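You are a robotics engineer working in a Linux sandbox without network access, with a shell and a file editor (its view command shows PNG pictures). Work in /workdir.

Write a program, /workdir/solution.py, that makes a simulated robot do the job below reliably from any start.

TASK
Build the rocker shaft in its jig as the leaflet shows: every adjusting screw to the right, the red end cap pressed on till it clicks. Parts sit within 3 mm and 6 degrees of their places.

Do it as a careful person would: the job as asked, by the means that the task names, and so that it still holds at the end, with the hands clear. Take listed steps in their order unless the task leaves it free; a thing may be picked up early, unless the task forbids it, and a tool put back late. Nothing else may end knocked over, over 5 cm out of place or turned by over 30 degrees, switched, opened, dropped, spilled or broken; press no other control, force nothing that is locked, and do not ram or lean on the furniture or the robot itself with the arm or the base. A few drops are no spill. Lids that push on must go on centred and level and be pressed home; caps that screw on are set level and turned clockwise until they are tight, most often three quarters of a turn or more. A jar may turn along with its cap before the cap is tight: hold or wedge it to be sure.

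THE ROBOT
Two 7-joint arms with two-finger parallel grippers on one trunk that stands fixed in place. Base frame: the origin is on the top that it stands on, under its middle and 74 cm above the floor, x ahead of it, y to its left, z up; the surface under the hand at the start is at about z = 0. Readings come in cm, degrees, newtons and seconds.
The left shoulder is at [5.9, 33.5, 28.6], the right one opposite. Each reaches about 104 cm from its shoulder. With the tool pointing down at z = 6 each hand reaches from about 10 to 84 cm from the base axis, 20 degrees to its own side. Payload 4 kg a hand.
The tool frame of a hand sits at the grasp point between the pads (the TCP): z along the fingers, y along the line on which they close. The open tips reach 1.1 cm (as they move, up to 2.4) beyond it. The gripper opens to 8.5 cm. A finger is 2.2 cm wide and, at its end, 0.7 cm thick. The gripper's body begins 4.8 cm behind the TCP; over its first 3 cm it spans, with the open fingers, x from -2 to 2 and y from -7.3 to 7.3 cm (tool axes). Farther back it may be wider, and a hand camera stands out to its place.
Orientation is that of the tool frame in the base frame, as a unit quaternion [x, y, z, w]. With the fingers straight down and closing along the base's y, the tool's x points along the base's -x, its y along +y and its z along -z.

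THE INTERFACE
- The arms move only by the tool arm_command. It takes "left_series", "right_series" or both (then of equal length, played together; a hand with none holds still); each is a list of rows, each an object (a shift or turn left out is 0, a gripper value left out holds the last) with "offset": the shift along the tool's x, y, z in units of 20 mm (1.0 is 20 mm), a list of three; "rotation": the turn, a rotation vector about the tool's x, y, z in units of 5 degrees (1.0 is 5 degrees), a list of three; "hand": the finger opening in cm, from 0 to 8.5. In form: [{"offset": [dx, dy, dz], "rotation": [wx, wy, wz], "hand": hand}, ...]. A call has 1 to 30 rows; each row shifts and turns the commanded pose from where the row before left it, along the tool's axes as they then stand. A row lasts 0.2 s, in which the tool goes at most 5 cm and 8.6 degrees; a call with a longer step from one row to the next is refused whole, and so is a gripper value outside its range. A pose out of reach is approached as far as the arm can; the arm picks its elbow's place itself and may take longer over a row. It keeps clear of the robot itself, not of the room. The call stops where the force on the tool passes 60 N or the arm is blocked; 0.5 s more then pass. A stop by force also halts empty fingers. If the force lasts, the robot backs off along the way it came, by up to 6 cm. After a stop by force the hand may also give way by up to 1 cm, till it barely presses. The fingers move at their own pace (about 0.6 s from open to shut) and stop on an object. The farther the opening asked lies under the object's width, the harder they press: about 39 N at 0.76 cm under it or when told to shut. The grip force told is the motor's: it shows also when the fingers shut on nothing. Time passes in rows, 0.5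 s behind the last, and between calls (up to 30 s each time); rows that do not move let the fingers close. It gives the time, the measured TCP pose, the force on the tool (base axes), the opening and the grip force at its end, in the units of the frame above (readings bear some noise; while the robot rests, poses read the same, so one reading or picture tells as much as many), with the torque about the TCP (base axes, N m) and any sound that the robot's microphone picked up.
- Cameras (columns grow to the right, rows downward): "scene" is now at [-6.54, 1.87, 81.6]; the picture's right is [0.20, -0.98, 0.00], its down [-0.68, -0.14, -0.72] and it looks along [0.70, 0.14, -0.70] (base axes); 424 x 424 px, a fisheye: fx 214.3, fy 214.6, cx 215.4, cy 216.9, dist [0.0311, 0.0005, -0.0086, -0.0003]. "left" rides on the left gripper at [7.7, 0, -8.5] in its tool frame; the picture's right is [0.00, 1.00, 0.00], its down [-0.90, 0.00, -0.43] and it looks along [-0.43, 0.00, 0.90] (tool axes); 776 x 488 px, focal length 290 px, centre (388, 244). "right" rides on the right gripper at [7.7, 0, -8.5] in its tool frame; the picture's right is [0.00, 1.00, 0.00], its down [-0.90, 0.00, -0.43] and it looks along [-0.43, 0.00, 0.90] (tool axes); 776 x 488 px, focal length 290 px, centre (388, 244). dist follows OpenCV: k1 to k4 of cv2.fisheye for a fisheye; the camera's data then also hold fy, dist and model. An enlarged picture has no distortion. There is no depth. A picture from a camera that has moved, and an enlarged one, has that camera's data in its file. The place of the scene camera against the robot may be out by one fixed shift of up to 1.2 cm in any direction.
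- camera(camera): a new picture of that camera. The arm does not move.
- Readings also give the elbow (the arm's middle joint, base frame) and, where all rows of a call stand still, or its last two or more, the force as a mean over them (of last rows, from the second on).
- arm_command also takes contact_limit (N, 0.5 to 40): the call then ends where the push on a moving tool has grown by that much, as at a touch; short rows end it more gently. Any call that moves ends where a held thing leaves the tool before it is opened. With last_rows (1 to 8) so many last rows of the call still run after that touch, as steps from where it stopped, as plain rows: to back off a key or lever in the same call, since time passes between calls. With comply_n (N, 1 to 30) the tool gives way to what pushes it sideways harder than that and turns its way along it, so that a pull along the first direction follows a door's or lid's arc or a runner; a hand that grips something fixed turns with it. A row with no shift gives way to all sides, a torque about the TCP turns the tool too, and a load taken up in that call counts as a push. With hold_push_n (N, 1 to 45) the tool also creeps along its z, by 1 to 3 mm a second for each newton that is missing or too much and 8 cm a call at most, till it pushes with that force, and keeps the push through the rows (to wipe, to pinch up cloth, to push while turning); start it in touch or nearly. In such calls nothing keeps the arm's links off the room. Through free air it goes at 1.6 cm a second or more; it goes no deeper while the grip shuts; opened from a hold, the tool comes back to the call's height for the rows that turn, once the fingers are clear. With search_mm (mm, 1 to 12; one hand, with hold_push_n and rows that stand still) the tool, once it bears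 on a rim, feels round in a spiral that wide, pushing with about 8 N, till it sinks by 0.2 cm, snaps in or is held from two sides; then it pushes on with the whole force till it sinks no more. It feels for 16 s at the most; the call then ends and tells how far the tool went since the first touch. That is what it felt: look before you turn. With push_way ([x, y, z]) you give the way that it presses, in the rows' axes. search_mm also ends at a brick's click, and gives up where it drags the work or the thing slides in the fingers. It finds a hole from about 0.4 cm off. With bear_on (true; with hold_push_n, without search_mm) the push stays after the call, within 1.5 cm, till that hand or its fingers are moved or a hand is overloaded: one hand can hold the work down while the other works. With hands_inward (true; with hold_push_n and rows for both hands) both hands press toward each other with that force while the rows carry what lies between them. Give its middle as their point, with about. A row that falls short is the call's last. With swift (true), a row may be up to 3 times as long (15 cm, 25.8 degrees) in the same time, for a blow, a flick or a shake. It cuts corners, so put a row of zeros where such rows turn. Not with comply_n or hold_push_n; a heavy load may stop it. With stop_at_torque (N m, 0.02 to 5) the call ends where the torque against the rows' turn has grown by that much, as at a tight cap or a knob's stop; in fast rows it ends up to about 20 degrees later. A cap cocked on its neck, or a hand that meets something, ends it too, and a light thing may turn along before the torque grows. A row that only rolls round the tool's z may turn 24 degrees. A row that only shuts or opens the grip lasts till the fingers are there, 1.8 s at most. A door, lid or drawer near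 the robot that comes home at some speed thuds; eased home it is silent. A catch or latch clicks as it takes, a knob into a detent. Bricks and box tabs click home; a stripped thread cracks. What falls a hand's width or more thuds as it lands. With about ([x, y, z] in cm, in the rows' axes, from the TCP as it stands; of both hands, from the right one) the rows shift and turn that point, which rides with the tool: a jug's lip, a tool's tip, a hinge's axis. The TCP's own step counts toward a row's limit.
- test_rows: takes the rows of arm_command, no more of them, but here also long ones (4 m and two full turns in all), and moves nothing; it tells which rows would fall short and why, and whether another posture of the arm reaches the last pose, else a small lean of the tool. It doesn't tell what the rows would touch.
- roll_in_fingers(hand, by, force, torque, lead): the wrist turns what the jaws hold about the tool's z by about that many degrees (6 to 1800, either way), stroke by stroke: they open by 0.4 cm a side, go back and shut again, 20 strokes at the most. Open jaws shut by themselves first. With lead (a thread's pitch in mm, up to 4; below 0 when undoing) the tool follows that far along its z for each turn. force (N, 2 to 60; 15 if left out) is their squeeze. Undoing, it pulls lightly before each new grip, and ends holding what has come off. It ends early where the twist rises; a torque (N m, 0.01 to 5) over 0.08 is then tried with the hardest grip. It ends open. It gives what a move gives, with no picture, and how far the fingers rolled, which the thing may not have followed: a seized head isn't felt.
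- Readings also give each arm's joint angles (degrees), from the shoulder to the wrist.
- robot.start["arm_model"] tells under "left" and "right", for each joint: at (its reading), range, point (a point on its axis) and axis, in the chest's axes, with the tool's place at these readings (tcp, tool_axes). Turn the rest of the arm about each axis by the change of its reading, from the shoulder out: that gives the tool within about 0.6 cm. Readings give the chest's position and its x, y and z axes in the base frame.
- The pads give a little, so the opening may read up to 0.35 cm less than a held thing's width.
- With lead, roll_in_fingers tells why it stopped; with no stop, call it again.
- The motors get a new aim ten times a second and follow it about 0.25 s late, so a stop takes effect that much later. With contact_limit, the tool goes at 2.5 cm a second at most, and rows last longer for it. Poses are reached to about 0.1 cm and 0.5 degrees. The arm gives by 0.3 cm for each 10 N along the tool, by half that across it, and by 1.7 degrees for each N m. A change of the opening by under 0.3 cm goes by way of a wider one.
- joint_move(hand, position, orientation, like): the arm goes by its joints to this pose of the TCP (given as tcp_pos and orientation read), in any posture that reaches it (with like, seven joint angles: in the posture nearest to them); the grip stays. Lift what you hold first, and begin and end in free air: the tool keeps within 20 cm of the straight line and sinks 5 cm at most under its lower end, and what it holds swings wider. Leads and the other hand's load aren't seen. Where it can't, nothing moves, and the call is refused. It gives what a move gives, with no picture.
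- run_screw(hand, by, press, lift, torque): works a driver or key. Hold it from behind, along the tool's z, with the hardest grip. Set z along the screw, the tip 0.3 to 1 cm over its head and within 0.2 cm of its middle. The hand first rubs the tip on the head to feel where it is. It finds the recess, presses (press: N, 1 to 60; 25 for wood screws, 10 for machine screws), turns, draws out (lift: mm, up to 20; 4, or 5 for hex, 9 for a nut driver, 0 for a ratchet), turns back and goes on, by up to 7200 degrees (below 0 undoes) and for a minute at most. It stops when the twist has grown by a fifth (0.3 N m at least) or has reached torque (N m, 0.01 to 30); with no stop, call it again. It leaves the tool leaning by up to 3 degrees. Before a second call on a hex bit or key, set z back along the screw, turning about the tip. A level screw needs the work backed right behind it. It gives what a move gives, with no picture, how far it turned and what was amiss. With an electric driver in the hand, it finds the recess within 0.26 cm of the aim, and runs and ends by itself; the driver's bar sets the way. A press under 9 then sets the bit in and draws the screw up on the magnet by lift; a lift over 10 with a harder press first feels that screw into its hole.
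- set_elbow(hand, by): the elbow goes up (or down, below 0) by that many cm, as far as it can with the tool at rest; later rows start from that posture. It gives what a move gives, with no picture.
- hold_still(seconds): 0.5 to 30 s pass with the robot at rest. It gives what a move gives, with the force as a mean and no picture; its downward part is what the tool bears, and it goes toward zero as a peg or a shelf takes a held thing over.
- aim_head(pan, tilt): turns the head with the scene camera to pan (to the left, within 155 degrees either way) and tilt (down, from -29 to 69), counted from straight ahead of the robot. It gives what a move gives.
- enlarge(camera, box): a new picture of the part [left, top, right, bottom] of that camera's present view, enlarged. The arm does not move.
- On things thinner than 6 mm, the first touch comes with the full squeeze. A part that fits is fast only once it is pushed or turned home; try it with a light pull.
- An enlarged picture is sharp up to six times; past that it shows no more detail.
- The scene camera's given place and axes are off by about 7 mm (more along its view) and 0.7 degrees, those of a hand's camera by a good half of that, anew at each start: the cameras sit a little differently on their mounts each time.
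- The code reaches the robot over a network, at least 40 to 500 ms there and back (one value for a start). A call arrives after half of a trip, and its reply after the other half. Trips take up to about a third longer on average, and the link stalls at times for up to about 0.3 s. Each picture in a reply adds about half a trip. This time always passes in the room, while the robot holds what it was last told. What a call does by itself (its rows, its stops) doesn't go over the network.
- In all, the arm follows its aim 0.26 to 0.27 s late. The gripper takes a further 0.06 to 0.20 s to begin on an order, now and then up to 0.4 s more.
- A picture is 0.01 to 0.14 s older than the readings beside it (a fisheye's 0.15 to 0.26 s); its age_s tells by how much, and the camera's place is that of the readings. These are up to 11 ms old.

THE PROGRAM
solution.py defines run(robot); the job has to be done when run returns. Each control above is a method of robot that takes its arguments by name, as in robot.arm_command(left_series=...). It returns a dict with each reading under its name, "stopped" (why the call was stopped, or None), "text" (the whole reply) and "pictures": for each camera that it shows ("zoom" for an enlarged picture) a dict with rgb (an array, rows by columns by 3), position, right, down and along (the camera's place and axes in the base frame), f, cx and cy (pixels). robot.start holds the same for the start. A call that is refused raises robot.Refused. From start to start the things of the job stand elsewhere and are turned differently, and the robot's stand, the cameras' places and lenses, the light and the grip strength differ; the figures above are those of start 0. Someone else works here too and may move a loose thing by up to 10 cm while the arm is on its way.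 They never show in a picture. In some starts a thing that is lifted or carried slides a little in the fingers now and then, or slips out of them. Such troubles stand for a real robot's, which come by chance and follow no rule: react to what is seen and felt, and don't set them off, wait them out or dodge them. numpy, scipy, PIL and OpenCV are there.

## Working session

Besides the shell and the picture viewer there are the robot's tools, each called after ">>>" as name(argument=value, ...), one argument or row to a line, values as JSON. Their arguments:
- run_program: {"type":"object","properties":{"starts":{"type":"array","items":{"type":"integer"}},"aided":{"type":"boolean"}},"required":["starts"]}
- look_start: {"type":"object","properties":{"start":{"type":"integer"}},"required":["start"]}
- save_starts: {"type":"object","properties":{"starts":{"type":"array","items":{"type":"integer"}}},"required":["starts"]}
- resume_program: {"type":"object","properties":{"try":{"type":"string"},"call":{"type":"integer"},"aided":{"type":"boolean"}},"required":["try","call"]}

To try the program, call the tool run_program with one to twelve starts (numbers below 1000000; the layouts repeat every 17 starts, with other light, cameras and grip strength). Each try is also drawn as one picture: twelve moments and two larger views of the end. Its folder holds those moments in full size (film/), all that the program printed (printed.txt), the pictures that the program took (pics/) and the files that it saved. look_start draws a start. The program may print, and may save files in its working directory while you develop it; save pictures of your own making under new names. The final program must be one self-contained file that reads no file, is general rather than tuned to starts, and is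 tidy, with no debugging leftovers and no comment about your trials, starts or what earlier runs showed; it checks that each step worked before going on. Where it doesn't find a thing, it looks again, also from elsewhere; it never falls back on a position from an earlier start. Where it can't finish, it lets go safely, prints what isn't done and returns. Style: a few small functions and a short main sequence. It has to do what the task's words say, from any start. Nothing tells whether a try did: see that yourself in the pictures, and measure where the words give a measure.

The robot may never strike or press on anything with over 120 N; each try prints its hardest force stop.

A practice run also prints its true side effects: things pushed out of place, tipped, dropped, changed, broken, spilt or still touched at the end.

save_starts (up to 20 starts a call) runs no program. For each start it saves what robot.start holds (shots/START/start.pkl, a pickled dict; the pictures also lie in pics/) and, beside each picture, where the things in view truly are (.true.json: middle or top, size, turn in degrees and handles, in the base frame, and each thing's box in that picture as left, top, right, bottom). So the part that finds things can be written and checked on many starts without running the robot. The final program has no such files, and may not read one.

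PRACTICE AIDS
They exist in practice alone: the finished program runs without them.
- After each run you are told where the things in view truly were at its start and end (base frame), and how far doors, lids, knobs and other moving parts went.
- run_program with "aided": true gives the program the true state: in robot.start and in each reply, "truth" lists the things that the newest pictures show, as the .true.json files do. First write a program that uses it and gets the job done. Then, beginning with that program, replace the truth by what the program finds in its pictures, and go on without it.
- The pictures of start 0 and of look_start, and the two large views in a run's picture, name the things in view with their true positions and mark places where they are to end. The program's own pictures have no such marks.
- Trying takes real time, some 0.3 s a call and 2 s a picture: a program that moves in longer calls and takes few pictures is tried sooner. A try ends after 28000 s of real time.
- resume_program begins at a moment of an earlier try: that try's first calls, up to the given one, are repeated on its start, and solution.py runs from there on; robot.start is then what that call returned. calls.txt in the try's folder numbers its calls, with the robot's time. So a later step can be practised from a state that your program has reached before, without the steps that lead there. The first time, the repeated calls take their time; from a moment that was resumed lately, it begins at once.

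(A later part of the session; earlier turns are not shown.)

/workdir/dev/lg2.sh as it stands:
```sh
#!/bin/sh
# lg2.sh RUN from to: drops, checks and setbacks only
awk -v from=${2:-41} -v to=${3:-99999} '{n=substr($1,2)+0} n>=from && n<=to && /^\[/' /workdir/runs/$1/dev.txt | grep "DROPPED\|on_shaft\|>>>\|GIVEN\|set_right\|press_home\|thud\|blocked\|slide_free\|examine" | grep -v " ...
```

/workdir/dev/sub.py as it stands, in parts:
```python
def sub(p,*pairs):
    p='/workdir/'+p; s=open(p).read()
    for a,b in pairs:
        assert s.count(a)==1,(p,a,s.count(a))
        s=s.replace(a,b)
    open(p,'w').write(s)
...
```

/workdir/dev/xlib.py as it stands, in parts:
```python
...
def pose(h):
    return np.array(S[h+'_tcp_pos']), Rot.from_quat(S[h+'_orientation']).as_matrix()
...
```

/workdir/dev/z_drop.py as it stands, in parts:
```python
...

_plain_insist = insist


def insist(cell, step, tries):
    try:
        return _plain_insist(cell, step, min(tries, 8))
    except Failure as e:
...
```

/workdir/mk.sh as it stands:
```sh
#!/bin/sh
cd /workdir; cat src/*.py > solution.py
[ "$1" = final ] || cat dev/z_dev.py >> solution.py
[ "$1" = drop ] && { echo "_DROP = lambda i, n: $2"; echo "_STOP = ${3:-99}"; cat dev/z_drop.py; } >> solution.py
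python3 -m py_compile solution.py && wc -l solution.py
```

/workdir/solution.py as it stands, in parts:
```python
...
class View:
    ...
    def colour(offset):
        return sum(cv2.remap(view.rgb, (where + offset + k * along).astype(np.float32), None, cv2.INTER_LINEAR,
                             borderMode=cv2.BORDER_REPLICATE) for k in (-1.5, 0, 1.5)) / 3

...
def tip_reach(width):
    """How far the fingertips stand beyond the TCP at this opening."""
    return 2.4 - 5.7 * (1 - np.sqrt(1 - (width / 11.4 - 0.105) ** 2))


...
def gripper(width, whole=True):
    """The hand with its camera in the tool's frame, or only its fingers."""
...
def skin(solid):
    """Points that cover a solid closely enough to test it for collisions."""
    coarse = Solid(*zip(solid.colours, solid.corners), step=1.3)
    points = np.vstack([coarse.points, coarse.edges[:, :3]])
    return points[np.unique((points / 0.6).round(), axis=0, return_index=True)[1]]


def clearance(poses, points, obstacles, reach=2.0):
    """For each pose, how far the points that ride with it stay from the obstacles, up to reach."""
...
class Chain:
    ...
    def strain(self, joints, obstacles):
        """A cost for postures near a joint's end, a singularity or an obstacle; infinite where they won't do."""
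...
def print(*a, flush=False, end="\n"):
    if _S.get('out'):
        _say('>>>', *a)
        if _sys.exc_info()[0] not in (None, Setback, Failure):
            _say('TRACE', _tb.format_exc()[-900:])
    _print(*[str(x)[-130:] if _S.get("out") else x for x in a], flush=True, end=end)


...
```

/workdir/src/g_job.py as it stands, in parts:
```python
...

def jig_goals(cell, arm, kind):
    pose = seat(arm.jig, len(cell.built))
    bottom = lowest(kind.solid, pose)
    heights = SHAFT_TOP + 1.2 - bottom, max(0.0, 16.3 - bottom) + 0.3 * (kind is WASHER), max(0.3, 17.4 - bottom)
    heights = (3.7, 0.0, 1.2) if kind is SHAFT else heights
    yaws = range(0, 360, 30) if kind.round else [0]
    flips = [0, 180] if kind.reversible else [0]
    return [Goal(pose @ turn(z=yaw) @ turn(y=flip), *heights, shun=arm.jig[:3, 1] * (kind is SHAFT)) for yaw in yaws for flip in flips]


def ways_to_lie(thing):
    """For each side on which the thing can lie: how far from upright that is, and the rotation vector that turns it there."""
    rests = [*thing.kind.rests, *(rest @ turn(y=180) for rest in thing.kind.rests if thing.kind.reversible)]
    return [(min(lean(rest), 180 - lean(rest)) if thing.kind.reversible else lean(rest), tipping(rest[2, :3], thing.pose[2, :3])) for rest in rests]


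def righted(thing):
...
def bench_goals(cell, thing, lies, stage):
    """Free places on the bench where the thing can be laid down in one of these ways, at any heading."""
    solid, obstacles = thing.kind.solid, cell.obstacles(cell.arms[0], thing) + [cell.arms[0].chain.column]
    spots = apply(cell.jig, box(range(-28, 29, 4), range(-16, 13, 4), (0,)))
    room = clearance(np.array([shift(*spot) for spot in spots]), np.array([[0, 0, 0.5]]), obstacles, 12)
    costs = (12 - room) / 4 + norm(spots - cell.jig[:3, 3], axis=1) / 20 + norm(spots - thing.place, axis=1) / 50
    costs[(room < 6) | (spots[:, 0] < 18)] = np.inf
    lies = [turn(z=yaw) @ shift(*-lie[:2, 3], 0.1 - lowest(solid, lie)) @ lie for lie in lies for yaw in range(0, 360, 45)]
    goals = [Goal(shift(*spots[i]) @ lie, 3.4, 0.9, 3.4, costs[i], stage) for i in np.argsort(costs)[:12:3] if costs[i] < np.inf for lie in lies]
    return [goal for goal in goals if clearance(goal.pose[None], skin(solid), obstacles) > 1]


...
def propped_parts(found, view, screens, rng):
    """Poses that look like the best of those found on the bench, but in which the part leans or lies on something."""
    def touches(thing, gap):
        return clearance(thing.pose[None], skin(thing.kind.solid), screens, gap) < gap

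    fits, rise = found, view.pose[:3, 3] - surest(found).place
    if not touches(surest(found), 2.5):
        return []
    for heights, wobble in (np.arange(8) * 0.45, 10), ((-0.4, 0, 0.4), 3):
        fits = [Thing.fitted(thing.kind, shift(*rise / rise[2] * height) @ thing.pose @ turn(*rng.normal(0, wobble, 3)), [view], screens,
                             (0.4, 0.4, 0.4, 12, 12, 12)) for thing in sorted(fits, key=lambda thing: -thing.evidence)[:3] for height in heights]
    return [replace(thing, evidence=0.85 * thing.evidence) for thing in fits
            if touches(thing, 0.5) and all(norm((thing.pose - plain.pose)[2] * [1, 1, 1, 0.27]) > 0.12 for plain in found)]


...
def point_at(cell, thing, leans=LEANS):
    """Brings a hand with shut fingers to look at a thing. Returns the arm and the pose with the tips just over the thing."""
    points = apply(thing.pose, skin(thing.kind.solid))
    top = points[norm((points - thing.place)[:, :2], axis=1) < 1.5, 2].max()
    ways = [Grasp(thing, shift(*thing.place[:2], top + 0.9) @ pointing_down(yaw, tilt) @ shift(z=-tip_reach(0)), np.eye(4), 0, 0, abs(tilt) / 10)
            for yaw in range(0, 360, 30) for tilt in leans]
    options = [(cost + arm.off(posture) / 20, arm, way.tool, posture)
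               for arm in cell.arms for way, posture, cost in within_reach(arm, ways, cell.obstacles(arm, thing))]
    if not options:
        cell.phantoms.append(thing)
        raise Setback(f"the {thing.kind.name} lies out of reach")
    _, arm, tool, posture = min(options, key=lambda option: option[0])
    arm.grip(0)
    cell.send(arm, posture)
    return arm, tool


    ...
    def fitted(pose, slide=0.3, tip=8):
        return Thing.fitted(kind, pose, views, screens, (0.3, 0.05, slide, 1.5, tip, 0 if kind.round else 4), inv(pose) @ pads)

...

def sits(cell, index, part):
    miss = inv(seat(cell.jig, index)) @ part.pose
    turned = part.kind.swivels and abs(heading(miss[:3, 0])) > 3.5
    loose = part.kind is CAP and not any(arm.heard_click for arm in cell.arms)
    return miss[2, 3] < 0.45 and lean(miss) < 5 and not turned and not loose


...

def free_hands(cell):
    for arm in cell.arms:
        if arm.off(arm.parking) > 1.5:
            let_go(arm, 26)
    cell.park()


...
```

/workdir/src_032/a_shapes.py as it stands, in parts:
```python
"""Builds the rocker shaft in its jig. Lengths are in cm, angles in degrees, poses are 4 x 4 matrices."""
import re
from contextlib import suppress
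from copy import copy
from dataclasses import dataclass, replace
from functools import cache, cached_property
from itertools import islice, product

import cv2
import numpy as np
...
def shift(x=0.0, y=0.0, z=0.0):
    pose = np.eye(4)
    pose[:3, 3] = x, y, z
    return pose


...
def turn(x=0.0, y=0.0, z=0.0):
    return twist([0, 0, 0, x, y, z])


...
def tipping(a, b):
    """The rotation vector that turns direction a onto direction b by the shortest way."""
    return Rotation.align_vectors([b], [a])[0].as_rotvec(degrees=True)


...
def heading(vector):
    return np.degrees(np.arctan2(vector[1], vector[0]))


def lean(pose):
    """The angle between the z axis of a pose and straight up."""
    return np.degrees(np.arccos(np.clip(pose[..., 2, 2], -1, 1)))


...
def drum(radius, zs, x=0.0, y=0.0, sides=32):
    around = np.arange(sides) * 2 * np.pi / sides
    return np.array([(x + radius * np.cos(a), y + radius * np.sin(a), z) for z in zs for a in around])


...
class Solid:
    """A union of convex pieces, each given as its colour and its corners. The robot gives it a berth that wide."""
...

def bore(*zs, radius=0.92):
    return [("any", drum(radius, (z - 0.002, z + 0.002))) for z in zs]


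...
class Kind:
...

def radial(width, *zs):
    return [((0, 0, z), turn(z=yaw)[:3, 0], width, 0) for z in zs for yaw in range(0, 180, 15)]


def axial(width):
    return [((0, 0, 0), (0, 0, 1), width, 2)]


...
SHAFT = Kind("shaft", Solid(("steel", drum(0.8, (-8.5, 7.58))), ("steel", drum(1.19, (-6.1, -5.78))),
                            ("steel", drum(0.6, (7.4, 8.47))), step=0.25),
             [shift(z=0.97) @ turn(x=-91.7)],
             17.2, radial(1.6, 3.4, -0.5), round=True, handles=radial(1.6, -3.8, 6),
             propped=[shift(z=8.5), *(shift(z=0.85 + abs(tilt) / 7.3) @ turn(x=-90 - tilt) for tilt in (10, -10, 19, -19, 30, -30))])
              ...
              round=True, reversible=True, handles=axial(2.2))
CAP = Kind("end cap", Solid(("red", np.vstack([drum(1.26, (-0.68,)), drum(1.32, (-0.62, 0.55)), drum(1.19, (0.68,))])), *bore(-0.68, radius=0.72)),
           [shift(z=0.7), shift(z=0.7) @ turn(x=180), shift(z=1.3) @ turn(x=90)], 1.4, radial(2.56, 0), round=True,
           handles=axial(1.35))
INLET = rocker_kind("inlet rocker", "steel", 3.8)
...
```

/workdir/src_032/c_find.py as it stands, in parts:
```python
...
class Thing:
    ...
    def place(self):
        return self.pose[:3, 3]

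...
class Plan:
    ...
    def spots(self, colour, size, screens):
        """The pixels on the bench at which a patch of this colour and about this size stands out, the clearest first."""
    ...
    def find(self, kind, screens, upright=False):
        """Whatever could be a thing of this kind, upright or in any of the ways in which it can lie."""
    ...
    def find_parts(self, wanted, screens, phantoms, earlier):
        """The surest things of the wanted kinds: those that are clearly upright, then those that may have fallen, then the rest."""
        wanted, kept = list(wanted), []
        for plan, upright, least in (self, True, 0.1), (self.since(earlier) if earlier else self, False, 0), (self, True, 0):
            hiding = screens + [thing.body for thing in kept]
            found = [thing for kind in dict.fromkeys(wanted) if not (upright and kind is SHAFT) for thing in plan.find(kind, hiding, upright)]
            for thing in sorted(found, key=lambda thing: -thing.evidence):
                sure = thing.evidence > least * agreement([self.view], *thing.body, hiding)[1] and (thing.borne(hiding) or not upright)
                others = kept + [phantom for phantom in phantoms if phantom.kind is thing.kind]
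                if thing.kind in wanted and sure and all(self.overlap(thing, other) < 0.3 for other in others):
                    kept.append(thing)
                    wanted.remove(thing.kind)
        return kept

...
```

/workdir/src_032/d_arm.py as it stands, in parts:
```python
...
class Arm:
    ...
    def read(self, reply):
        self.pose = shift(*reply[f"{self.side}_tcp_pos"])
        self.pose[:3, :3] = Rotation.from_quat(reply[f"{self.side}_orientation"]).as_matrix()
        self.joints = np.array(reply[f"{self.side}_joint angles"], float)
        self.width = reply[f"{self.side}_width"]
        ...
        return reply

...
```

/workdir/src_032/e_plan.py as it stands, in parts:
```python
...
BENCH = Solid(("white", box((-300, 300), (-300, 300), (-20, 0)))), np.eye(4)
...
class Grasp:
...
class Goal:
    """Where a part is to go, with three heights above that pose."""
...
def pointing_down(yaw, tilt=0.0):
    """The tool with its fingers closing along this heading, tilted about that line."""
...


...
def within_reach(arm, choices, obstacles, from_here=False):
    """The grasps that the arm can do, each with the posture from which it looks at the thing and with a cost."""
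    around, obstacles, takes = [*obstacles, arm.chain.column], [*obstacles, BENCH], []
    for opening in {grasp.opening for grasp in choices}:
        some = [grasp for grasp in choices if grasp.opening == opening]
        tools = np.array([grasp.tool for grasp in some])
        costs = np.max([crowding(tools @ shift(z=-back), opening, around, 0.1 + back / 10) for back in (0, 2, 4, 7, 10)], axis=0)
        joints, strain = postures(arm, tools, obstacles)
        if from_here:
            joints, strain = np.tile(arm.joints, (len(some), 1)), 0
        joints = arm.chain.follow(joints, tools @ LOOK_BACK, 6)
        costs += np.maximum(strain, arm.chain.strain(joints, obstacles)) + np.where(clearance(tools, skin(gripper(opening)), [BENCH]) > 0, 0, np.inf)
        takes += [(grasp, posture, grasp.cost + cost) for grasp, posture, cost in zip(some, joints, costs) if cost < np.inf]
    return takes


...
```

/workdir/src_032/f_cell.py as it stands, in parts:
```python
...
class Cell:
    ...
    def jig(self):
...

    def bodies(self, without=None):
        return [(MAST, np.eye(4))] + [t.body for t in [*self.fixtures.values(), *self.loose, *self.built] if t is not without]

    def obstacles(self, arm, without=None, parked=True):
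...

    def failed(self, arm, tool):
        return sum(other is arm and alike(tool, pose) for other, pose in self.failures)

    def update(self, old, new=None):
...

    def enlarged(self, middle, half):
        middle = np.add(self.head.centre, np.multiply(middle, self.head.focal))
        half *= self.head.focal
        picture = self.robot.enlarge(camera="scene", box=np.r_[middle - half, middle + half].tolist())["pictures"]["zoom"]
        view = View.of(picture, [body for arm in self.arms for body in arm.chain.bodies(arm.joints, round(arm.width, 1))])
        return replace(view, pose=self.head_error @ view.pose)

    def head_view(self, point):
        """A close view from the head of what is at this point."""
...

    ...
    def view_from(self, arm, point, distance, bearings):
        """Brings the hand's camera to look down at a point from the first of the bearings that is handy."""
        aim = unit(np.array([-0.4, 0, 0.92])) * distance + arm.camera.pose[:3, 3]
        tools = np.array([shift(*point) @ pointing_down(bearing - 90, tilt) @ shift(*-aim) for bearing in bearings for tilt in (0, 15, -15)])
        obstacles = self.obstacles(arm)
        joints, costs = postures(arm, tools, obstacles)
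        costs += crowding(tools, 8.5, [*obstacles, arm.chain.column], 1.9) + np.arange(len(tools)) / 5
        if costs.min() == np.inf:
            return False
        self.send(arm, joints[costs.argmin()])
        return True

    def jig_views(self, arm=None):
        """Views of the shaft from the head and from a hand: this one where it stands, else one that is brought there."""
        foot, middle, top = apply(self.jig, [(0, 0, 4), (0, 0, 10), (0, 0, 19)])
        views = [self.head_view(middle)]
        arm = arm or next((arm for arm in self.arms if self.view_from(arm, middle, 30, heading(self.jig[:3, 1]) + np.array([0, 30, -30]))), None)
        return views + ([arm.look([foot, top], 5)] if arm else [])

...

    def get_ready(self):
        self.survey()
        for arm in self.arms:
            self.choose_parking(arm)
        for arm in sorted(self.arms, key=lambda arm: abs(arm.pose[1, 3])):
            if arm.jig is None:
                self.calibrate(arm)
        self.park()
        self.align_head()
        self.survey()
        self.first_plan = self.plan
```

```bash
cd /workdir; python3 - <<'E'
s=open('dev/z_drop.py').read(); s=s[:s.index('_plain_insist = insist')]+'''_plain_insist = insist


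def insist(cell, step, tries):
    return _plain_insist(cell, step, min(tries, 6))
'''
open('dev/z_drop.py','w').write(s)
E
./mk.sh final; dev/lg2.sh 033_start106 41 420 150 | head -40; dev/lg2.sh 033_start107 41 420 150 | grep -v examine
```

```text
1660 solution.py
[59] YES shaft [ 26.12 -17.74 10.1 -44.76 0.14] c0.66 TRUE [26.2,-17.7,10.1] -45.0 0 dz 0.00 dyaw 0.0
[63] examine washer [ 38.39 -15.42 1.8 0. 0. ] c0.57 TRUE [38.4,-15.4,1.8] -44.0 0
[74] DROPPED late at [ 26.14 -17.76 21.83]
[86] YES washer [ 26.08 -17.72 17.51 -47.48 22.19] c0.67 TRUE [26.1,-17.7,17.6] -61.0 20 dz 13.01 dyaw -2.7
[97] YES washer [ 26.1 -17.72 17.52 -44.67 22.48] c0.63 TRUE [26.1,-17.7,17.6] -61.0 20 dz 13.02 dyaw 0.1
[100] set_right left
[102] YES washer [ 26.09 -17.76 4.52 -44.76 0.21] c0.69 TRUE [26.1,-17.7,4.5] -75.0 0 dz 0.02 dyaw -0.0
[110] examine inlet [ 1.44 -19.15 0.8 -4.97 0. ] c0.55 TRUE [1.0,-19.2,0.8] -5.0 0
[121] arm_command STOP None ['heard: thud']
[122] DROPPED late at [ 25.72 -17.41 21.61]
[134] YES inlet [ 26.11 -17.78 5.53 -66.24 0.28] c0.61 TRUE [25.9,-17.3,5.5] -67.0 0 dz 0.03 dyaw -21.5
[147] YES inlet [ 26.1 -17.78 5.51 -64.83 0.12] c0.61 TRUE [25.9,-17.3,5.5] -66.0 0 dz 0.01 dyaw -20.1
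[150] set_right right
[152] YES inlet [ 26.14 -17.76 5.49 -47.56 0.27] c0.62 TRUE [25.8,-17.4,5.5] -48.0 0 dz -0.01 dyaw -2.8
[157] examine pedestal [ 31.73 -34.79 1. -60.76 0. ] c0.56 TRUE [32.5,-34.3,1.0] -61.0 0
[169] DROPPED late at [ 28.03 -15.82 21.71]
[182] NO pedestal [ 26.07 -17.85 18.17 -44.01 22.97] c0.23 TRUE [27.5,-16.3,8.5] -44.0 93 dz 10.87 dyaw 0.8
[185] examine pedestal [ 42.29 -16.78 2.33 142.19 91.6 ] c0.41 TRUE [27.5,-16.3,8.5] -44.0 93
[189] > pedestal is no longer where it was seen.
[204] > pedestal is no longer where it was seen.
[218] examine pedestal [ 34.25 -18.78 4.77 136.28 95.32] c0.41 TRUE [27.5,-16.3,8.5] -44.0 93
[218] slide_free pedestal [ 30.24 -19.74 1.15 -23.95 89.37] c0.57 TRUE [27.5,-16.3,8.5] -44.0 93
[222] > pedestal is no longer where it was seen.
[236] examine pedestal [ 33.83 -17.77 3.39 -45.85 95.1 ] c0.46 TRUE [27.5,-16.3,8.5] -44.0 93
[241] > pedestal is no longer where it was seen.
[255] examine pedestal [ 33.46 -17.8 3.09 -46.86 87.19] c0.42 TRUE [27.5,-16.3,8.5] -44.0 93
[255] slide_free pedestal [ 30.22 -19.74 1.14 -23.76 89.4 ] c0.57 TRUE [27.5,-16.3,8.5] -44.0 93
[261] > pedestal is no longer where it was seen.
[274] > pedestal is no longer where it was seen.
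[291] examine pedestal [ 26.63 -10.42 2.47 147.97 92.98] c0.41 TRUE [27.5,-16.3,8.5] -44.0 93
[295] > pedestal has moved.
[295] GIVEN UP pedestal the pedestal has moved
[308] examine exhaust [ 17.64 -28.16 0.8 -46.49 0. ] c0.62 TRUE [17.5,-28.0,0.8] -47.0 0
[331] YES exhaust [ 26.1 -17.73 11.49 -43.43 0.88] c0.63 TRUE [25.9,-17.6,11.5] -44.0 2 dz 4.39 dyaw 1.3
[331] >>> Setback: no arm gets at the exhaust on the shaft.
[343] YES exhaust [ 26.09 -17.75 11.5 -43.53 0.76] c0.66 TRUE [25.9,-17.6,11.5] -44.0 2 dz 4.40 dyaw 1.2
[343] >>> Setback: no arm gets at the exhaust on the shaft.
[355] YES exhaust [ 26.1 -17.76 11.5 -43.52 0.73] c0.66 TRUE [25.9,-17.6,11.5] -44.0 2 dz 4.40 dyaw 1.2
[355] >>> Setback: no arm gets at the exhaust on the shaft.
[367] YES exhaust [ 26.1 -17.76 11.5 -43.52 0.79] c0.65 TRUE [25.9,-17.6,11.5] -44.0 2 dz 4.40 dyaw 1.2
[63] YES shaft [ 33.17 -17.62 10.08 -44.71 0.1 ] c0.65 TRUE [33.2,-17.7,10.1] -45.0 0 dz -0.02 dyaw -0.0
[77] DROPPED late at [ 33.24 -17.7 22.01]
[90] YES washer [ 33.2 -17.55 17.64 -41.34 24.41] c0.64 TRUE [33.2,-17.6,17.6] -36.0 22 dz 13.14 dyaw 3.4
[102] NO washer [ 33.13 -17.53 17.58 -44.57 22.03] c0.67 TRUE [33.2,-17.6,17.6] -36.0 22 dz 13.08 dyaw 0.1
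[107] set_right right
[109] YES washer [ 33.2 -17.62 4.52 -44.71 0.33] c0.67 TRUE [33.2,-17.7,4.5] -41.0 0 dz 0.02 dyaw -0.0
[126] arm_command STOP None ['heard: thud']
[127] DROPPED late at [ 33.19 -16.91 21.82]
[139] YES inlet [ 33.16 -17.59 5.62 -30.1 0.04] c0.62 TRUE [32.8,-17.5,5.5] -30.0 0 dz 0.12 dyaw 14.6
[151] YES inlet [ 33.19 -17.61 5.53 -31.18 0.13] c0.60 TRUE [32.8,-17.5,5.5] -31.0 0 dz 0.03 dyaw 13.5
[154] set_right left
[156] YES inlet [ 33.22 -17.6 5.56 -44.59 0.22] c0.67 TRUE [32.9,-17.4,5.5] -45.0 0 dz 0.06 dyaw 0.1
[174] DROPPED late at [ 34.51 -15.89 22.34]
[186] NO pedestal [ 33.17 -17.68 17.97 -42.3 23.29] c0.19 TRUE [0.8,-17.7,1.0] 128.0 0 dz 10.67 dyaw 2.4
[211] YES pedestal [ 33.23 -17.66 7.28 -44.04 0.65] c0.58 TRUE [33.8,-17.1,7.3] -44.0 1 dz -0.02 dyaw 0.7
[211] >>> Not done: enough. Not built in: exhaust,spacer,inlet rocker,pedestal,exhaust rocker,washer,end cap.
```

```bash
cd /workdir; python3 -m pyflakes solution.py 2>&1 | head; awk '{ if (length($0)>140) c++ } END {print c, "lines >140"}' solution.py; awk 'length($0)>140 {print FILENAME": "FNR": "length($0)}' src/*.py; python3 - <<'E'
import ast,re
s=open('/workdir/solution.py').read(); t=ast.parse(s)
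for n in ast.walk(t):
    if isinstance(n,(ast.FunctionDef,ast.ClassDef)):
        if len(re.findall(r'\b'+n.name+r'\b',s))<2: print('unused',n.name)
        if isinstance(n,ast.FunctionDef) and n.end_lineno-n.lineno>23: print('long',n.name,n.end_lineno-n.lineno+1)
for n in t.body:
    if isinstance(n,ast.Assign):
        for x in ast.walk(n.targets[0]):
            if isinstance(x,ast.Name) and len(re.findall(r'\b'+x.id+r'\b',s))<2: print('unused',x.id)
    if isinstance(n,(ast.Import,ast.ImportFrom)):
        for a in n.names:
            nm=a.asname or a.name
            if len(re.findall(r'\b'+nm+r'\b',s))<2: print('unused import',nm)
E
grep -n "#" solution.py | grep -v "# ----" | cut -c1-170
```

```text
python3.13: No module named pyflakes
9 lines >140
src/a_shapes.py: 231: 147
src/c_find.py: 197: 142
src/e_plan.py: 160: 149
src/f_cell.py: 102: 141
src/f_cell.py: 115: 145
src/g_job.py: 29: 148
src/g_job.py: 46: 145
src/g_job.py: 99: 145
src/g_job.py: 131: 145
long fit 27
long plan_job 25
long plan_swing 25
unused run
long match 26
164:# A part's origin is the middle of its bore, with z along it; x and y lie as in the jig when it is built in.
165:# The jig's origin is under its socket; x points to the screws' side and y to the guide bar.
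190:    rests: tuple = (np.eye(4),)  # the poses in which it can lie on the bench, the likeliest first
192:    grips: tuple = ()  # each is a point, the direction in which the fingers close, the width there and a cost
195:    handles: tuple = ()  # further grips, good only for moving it about
196:    propped: tuple = ()  # further poses in which it may be found, on its end or on top of something
197:    patch: tuple = ()  # the colour and the size in pixels of the patch that gives it away, if not its first piece
245:IN_HOLDER = shift(z=9.1)  # the shaft in its holder's frame
388:    clarity: float = 1.0  # how well its edges show, from 0 to 1
389:    evidence: float = 0.0  # the same, summed along the edges and counted from what chance would give
424:        raised = np.c_[points[:, :2], np.maximum(points[:, 2], 0.38)]  # so that a thin plate under the thing counts
739:        self.mount = np.eye(4)  # how the camera really sits against its given place
740:        self.jig = None  # the jig's pose as this hand has measured it
835:LOOK_BACK = shift(z=-10)  # from the grasp to where the hand looks at a part
836:OVER_STACK = 20.5  # a height at which a carried part passes over everything in the jig
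843:    hold: np.ndarray  # the part's pose in the tool's frame, once the pads have squared it up
853:    entry: float  # from where it comes straight down
854:    least: float  # down to where the hand should be able to lead it
855:    caught: float  # below where it can be let go
857:    stage: int = 0  # 0 is in the jig, 1 on the bench and nearer to upright, 2 on the bench and only handier
858:    shun: tuple = (0, 0, 0)  # the line along which the hand's camera had better not look
870:    posture: np.ndarray  # of the arm where it looks at the part
871:    way: list  # the tool's poses from the lift to above the goal
924:    sag = 4.5 * (solid is SHAFT.solid)  # room for the shaft to slide down in the fingers
1058:        self.fixtures = {}  # by name
1060:        self.failures = []  # the arm and the tool's pose of each grasp that went wrong
1061:        self.phantoms = []  # things that a closer look didn't bear out
1062:        self.pending = None  # a part that may be on the shaft but hasn't passed its check
1063:        self.plan = self.first_plan = None  # the head's last view of the whole bench, and the one before any part was moved
```

```bash
cd /workdir; cp solution.py /tmp/before.py; python3 - <<'E'
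import sys; sys.path.insert(0,'dev')
from sub import sub, block
sub('src/a_shapes.py',
('''"""Builds the rocker shaft in its jig. Lengths are in cm, angles in degrees, poses are 4 x 4 matrices."""
''','''"""Builds the rocker shaft in its jig.

The head camera finds the things on the bench, and both hand cameras are calibrated on the jig. Then, part by part,
a hand takes a close look, grips, measures how the part lies in its fingers, leads it onto the shaft and checks that
it sits. After a setback the bench is looked over again and the step begins anew.

Lengths are in cm, angles in degrees, poses are 4 x 4 matrices in the base frame.
"""
'''),
('''CAP = Kind("end cap", Solid(("red", np.vstack([drum(1.26, (-0.68,)), drum(1.32, (-0.62, 0.55)), drum(1.19, (0.68,))])), *bore(-0.68, radius=0.72)),
''','''CAP = Kind("end cap", Solid(("red", np.vstack([drum(1.26, (-0.68,)), drum(1.32, (-0.62, 0.55)), drum(1.19, (0.68,))])),
                            *bore(-0.68, radius=0.72)),
'''),
('''def bore(*zs, radius=0.92):
''','''def bore(*zs, radius=0.92):
    """The mouths of a bore at these heights, as flat pieces of no certain colour."""
'''),
('''def radial(width, *zs):
''','''def radial(width, *zs):
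    """Grips across a round part at these heights, from all sides."""
'''),
('''def axial(width):
''','''def axial(width):
    """The grip on both ends of a part's bore."""
'''))
sub('src/c_find.py',
('''            found = [thing for kind in dict.fromkeys(wanted) if not (upright and kind is SHAFT) for thing in plan.find(kind, hiding, upright)]
''','''            found = [thing for kind in dict.fromkeys(wanted) if not (upright and kind is SHAFT)
                     for thing in plan.find(kind, hiding, upright)]
'''))
sub('src/e_plan.py',
('''        costs += np.maximum(strain, arm.chain.strain(joints, obstacles)) + np.where(clearance(tools, skin(gripper(opening)), [BENCH]) > 0, 0, np.inf)
''','''        costs += np.maximum(strain, arm.chain.strain(joints, obstacles))
        costs[clearance(tools, skin(gripper(opening)), [BENCH]) <= 0] = np.inf
'''))
sub('src/f_cell.py',
('''        tools = np.array([shift(*point) @ pointing_down(bearing - 90, tilt) @ shift(*-aim) for bearing in bearings for tilt in (0, 15, -15)])
''','''        tools = np.array([shift(*point) @ pointing_down(bearing - 90, tilt) @ shift(*-aim)
                          for bearing in bearings for tilt in (0, 15, -15)])
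'''),
('''        views = [self.head_view(middle)]
        arm = arm or next((arm for arm in self.arms if self.view_from(arm, middle, 30, heading(self.jig[:3, 1]) + np.array([0, 30, -30]))), None)
''','''        views, bearings = [self.head_view(middle)], heading(self.jig[:3, 1]) + np.array([0, 30, -30])
        arm = arm or next((arm for arm in self.arms if self.view_from(arm, middle, 30, bearings)), None)
'''),
('''    def bodies(self, without=None):
''','''    def bodies(self, without=None):
        """The solid and the pose of everything that is known to stand on the bench."""
'''),
('''    def failed(self, arm, tool):
''','''    def failed(self, arm, tool):
        """How often a grasp like this one has gone wrong."""
'''),
('''    def enlarged(self, middle, half):
''','''    def enlarged(self, middle, half):
        """A view from the head, its middle and half its width given as angles in radians."""
'''),
('''    def get_ready(self):
''','''    def get_ready(self):
        """Finds the jig, calibrates all cameras on it and finds the parts."""
'''))
sub('src/g_job.py',
('''    return [(min(lean(rest), 180 - lean(rest)) if thing.kind.reversible else lean(rest), tipping(rest[2, :3], thing.pose[2, :3])) for rest in rests]
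''','''    return [(min(lean(rest), 180 - lean(rest)) if thing.kind.reversible else lean(rest), tipping(rest[2, :3], thing.pose[2, :3]))
            for rest in rests]
'''),
('''    goals = [Goal(shift(*spots[i]) @ lie, 3.4, 0.9, 3.4, costs[i], stage) for i in np.argsort(costs)[:12:3] if costs[i] < np.inf for lie in lies]
''','''    goals = [Goal(shift(*spots[i]) @ lie, 3.4, 0.9, 3.4, costs[i], stage)
             for i in np.argsort(costs)[:12:3] if costs[i] < np.inf for lie in lies]
'''),
('''        fits = [Thing.fitted(thing.kind, shift(*rise / rise[2] * height) @ thing.pose @ turn(*rng.normal(0, wobble, 3)), [view], screens,
                             (0.4, 0.4, 0.4, 12, 12, 12)) for thing in sorted(fits, key=lambda thing: -thing.evidence)[:3] for height in heights]
''','''        fits = [Thing.fitted(thing.kind, shift(*rise / rise[2] * height) @ thing.pose @ turn(*rng.normal(0, wobble, 3)),
                             [view], screens, (0.4, 0.4, 0.4, 12, 12, 12))
                for thing in sorted(fits, key=lambda thing: -thing.evidence)[:3] for height in heights]
'''),
('''    ways = [Grasp(thing, shift(*thing.place[:2], top + 0.9) @ pointing_down(yaw, tilt) @ shift(z=-tip_reach(0)), np.eye(4), 0, 0, abs(tilt) / 10)
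            for yaw''','''    over = shift(*thing.place[:2], top + 0.9)
    ways = [Grasp(thing, over @ pointing_down(yaw, tilt) @ shift(z=-tip_reach(0)), np.eye(4), 0, 0, abs(tilt) / 10)
            for yaw'''),
('''def jig_goals(cell, arm, kind):
''','''def jig_goals(cell, arm, kind):
    """The next part's seat, in all the ways in which a part of its shape may lie there."""
'''),
('''def sits(cell, index, part):
''','''def sits(cell, index, part):
    """Whether the part is down on its seat and level, a rocker with its screw to the right, and the cap has clicked."""
'''),
('''def free_hands(cell):
''','''def free_hands(cell):
    """Opens the hands that are at work, lifts them clear and parks both."""
'''))
E
./mk.sh final; diff /tmp/before.py solution.py | grep -c "^[<>]"; awk 'length($0)>140' solution.py | wc -l; cp -r src src_034
```

```text
1685 solution.py
49
0
```

>>> run_program(
  starts=[112,113,114,115],
)

```text
start 112: the program ran to its end; ended at 803 s after 375 calls; force stops 0; side effects: none; picture: runs/034_start112/film.png
truly, at the start (base frame, cm): rocker shaft middle [48.2, 9.9, 9.1], turned -105.0 degrees; thrust washer middle [33.1, -7.3, 1.8], turned -87.0 degrees; inlet rocker middle [34.3, 31.8, 0.8], turned 168.0 degrees; rocker pedestal middle [44.4, 40.0, 1.0], turned -161.0 degrees; exhaust rocker middle [11.1, -5.8, 0.8], turned -177.0 degrees; spacer tube middle [27.3, 44.7, 1.1], turned 130.0 degrees; inlet rocker middle [27.3, 21.8, 0.8], turned -79.0 degrees; rocker pedestal middle [14.9, 1.7, 1.0], turned 37.0 degrees; exhaust rocker middle [8.8, -22.2, 0.8], turned 22.0 degrees; thrust washer middle [33.4, -12.9, 1.8], turned -87.0 degrees; end cap middle [42.5, -21.6, 0.7], turned 165.0 degrees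; leaflet middle [61.2, -22.7, 13.3], turned -104.0 degrees; washer holder middle [33.3, -10.1, 1.1], turned -87.0 degrees; shaft holder middle [48.2, 9.9, 1.5], turned -105.0 degrees
truly, at the end (base frame, cm): rocker shaft middle [31.0, 4.0, 10.1], turned -90.0 degrees; thrust washer middle [31.0, 4.0, 4.5], turned -85.0 degrees; inlet rocker middle [30.9, 4.5, 12.9], turned -90.0 degrees; rocker pedestal middle [31.8, 4.0, 14.7], turned -90.0 degrees; exhaust rocker middle [30.9, 4.2, 9.1], turned -91.0 degrees; spacer tube middle [31.0, 4.0, 11.0], turned 119.0 degrees; inlet rocker middle [31.0, 4.5, 5.5], turned -90.0 degrees; rocker pedestal middle [31.8, 4.0, 7.3], turned -90.0 degrees; exhaust rocker middle [30.9, 4.3, 16.5], turned -90.0 degrees; thrust washer middle [31.0, 4.0, 17.5], turned -90.0 degrees; end cap middle [31.0, 4.0, 18.5], turned 165.0 degrees
Setback: the inlet rocker slipped out.
The rocker shaft is built.

start 113: the program ran to its end; ended at 841 s after 366 calls; force stops 0; side effects: none; picture: runs/034_start113/film.png
truly, at the start (base frame, cm): rocker shaft middle [43.4, 21.7, 9.1], turned -59.0 degrees; thrust washer middle [44.9, -4.4, 1.8], turned -69.0 degrees; inlet rocker middle [25.9, 37.8, 0.8], turned 19.0 degrees; rocker pedestal middle [45.6, 11.3, 1.0], turned 86.0 degrees; exhaust rocker middle [30.3, -14.6, 0.8], turned 178.0 degrees; spacer tube middle [24.4, 19.3, 1.1], turned -97.0 degrees; inlet rocker middle [9.0, 6.4, 0.8], turned 154.0 degrees; rocker pedestal middle [12.3, -19.3, 1.0], turned -123.0 degrees; exhaust rocker middle [35.3, -30.0, 0.8], turned 146.0 degrees; thrust washer middle [46.9, -9.6, 1.8], turned -69.0 degrees; end cap middle [28.3, -9.1, 0.7], turned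 -107.0 degrees; leaflet middle [62.0, -19.1, 13.3], turned -92.0 degrees; washer holder middle [45.9, -7.0, 1.1], turned -69.0 degrees; shaft holder middle [43.4, 21.7, 1.5], turned -59.0 degrees
truly, at the end (base frame, cm): rocker shaft middle [31.0, 4.0, 10.1], turned -59.0 degrees; thrust washer middle [31.0, 4.0, 4.5], turned -73.0 degrees; inlet rocker middle [30.9, 4.5, 12.9], turned -90.0 degrees; rocker pedestal middle [31.8, 4.0, 7.3], turned -91.0 degrees; exhaust rocker middle [30.9, 4.3, 9.1], turned -90.0 degrees; spacer tube middle [31.0, 4.0, 11.0], turned -92.0 degrees; inlet rocker middle [30.9, 4.5, 5.5], turned -91.0 degrees; rocker pedestal middle [31.8, 4.0, 14.7], turned -90.0 degrees; exhaust rocker middle [30.9, 4.3, 16.5], turned -89.0 degrees; thrust washer middle [31.0, 4.0, 17.5], turned -71.0 degrees; end cap middle [31.0, 4.0, 18.5], turned -107.0 degrees
Setback: the pedestal slipped out.
The rocker shaft is built.

start 114: the program ran to its end; ended at 665 s after 323 calls; force stops 0; side effects: none; picture: runs/034_start114/film.png
truly, at the start (base frame, cm): rocker shaft middle [44.9, 20.4, 9.1], turned -112.0 degrees; thrust washer middle [46.0, -7.3, 1.8], turned -106.0 degrees; inlet rocker middle [14.7, 23.7, 0.8], turned 25.0 degrees; rocker pedestal middle [41.9, 36.7, 1.0], turned 133.0 degrees; exhaust rocker middle [24.0, -10.3, 0.8], turned -61.0 degrees; spacer tube middle [34.2, 15.2, 1.1], turned 157.0 degrees; inlet rocker middle [28.0, 18.8, 0.8], turned 75.0 degrees; rocker pedestal middle [33.8, -33.8, 1.0], turned 179.0 degrees; exhaust rocker middle [30.7, -20.9, 0.8], turned 162.0 degrees; thrust washer middle [44.4, -12.6, 1.8], turned -106.0 degrees; end cap middle [31.9, -7.9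, 0.7], turned 89.0 degrees; leaflet middle [63.7, -17.2, 13.3], turned -86.0 degrees; washer holder middle [45.2, -10.0, 1.1], turned -106.0 degrees; shaft holder middle [44.9, 20.4, 1.5], turned -112.0 degrees
truly, at the end (base frame, cm): rocker shaft middle [31.0, 4.0, 10.1], turned -116.0 degrees; thrust washer middle [31.0, 4.0, 4.5], turned -98.0 degrees; inlet rocker middle [30.9, 4.5, 12.9], turned -88.0 degrees; rocker pedestal middle [31.8, 4.0, 7.3], turned -88.0 degrees; exhaust rocker middle [30.9, 4.2, 9.1], turned -88.0 degrees; spacer tube middle [31.0, 4.0, 11.0], turned 168.0 degrees; inlet rocker middle [30.9, 4.5, 5.5], turned -87.0 degrees; rocker pedestal middle [31.8, 4.0, 14.7], turned -90.0 degrees; exhaust rocker middle [30.9, 4.2, 16.5], turned -90.0 degrees; thrust washer middle [31.0, 4.0, 17.5], turned -105.0 degrees; end cap middle [31.0, 4.0, 18.5], turned 89.0 degrees
The rocker shaft is built.

start 115: the program ran to its end; ended at 681 s after 330 calls; force stops 0; side effects: none; picture: runs/034_start115/film.png
truly, at the start (base frame, cm): rocker shaft middle [43.1, 22.3, 9.1], turned -123.0 degrees; thrust washer middle [41.1, -5.7, 1.8], turned -93.0 degrees; inlet rocker middle [28.0, 28.0, 0.8], turned -90.0 degrees; rocker pedestal middle [20.7, 18.9, 1.0], turned -86.0 degrees; exhaust rocker middle [14.3, -20.5, 0.8], turned 18.0 degrees; spacer tube middle [41.8, -0.3, 1.1], turned -84.0 degrees; inlet rocker middle [18.7, 7.2, 0.8], turned 58.0 degrees; rocker pedestal middle [27.6, -13.7, 1.0], turned 169.0 degrees; exhaust rocker middle [19.8, -28.8, 0.8], turned 61.0 degrees; thrust washer middle [40.8, -11.2, 1.8], turned -93.0 degrees; end cap middle [44.4, -16.9, 0.7], turned 71.0 degrees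; leaflet middle [60.7, -27.2, 13.3], turned -83.0 degrees; washer holder middle [41.0, -8.5, 1.1], turned -93.0 degrees; shaft holder middle [43.1, 22.3, 1.5], turned -123.0 degrees
truly, at the end (base frame, cm): rocker shaft middle [31.0, 4.0, 10.1], turned -124.0 degrees; thrust washer middle [31.0, 4.0, 4.5], turned -99.0 degrees; inlet rocker middle [30.9, 4.5, 12.9], turned -90.0 degrees; rocker pedestal middle [31.8, 4.0, 14.7], turned -90.0 degrees; exhaust rocker middle [30.9, 4.2, 9.1], turned -89.0 degrees; spacer tube middle [31.0, 4.0, 11.0], turned -89.0 degrees; inlet rocker middle [30.9, 4.5, 5.5], turned -87.0 degrees; rocker pedestal middle [31.8, 4.0, 7.3], turned -91.0 degrees; exhaust rocker middle [30.9, 4.2, 16.5], turned -90.0 degrees; thrust washer middle [31.0, 4.0, 17.5], turned -91.0 degrees; end cap middle [31.0, 4.0, 18.5], turned 72.0 degrees
Setback: the shaft slipped out.
The rocker shaft is built.
```

```bash
cd /workdir; cmp solution.py runs/034_start112/solution.py && echo same
```

```text
same
```

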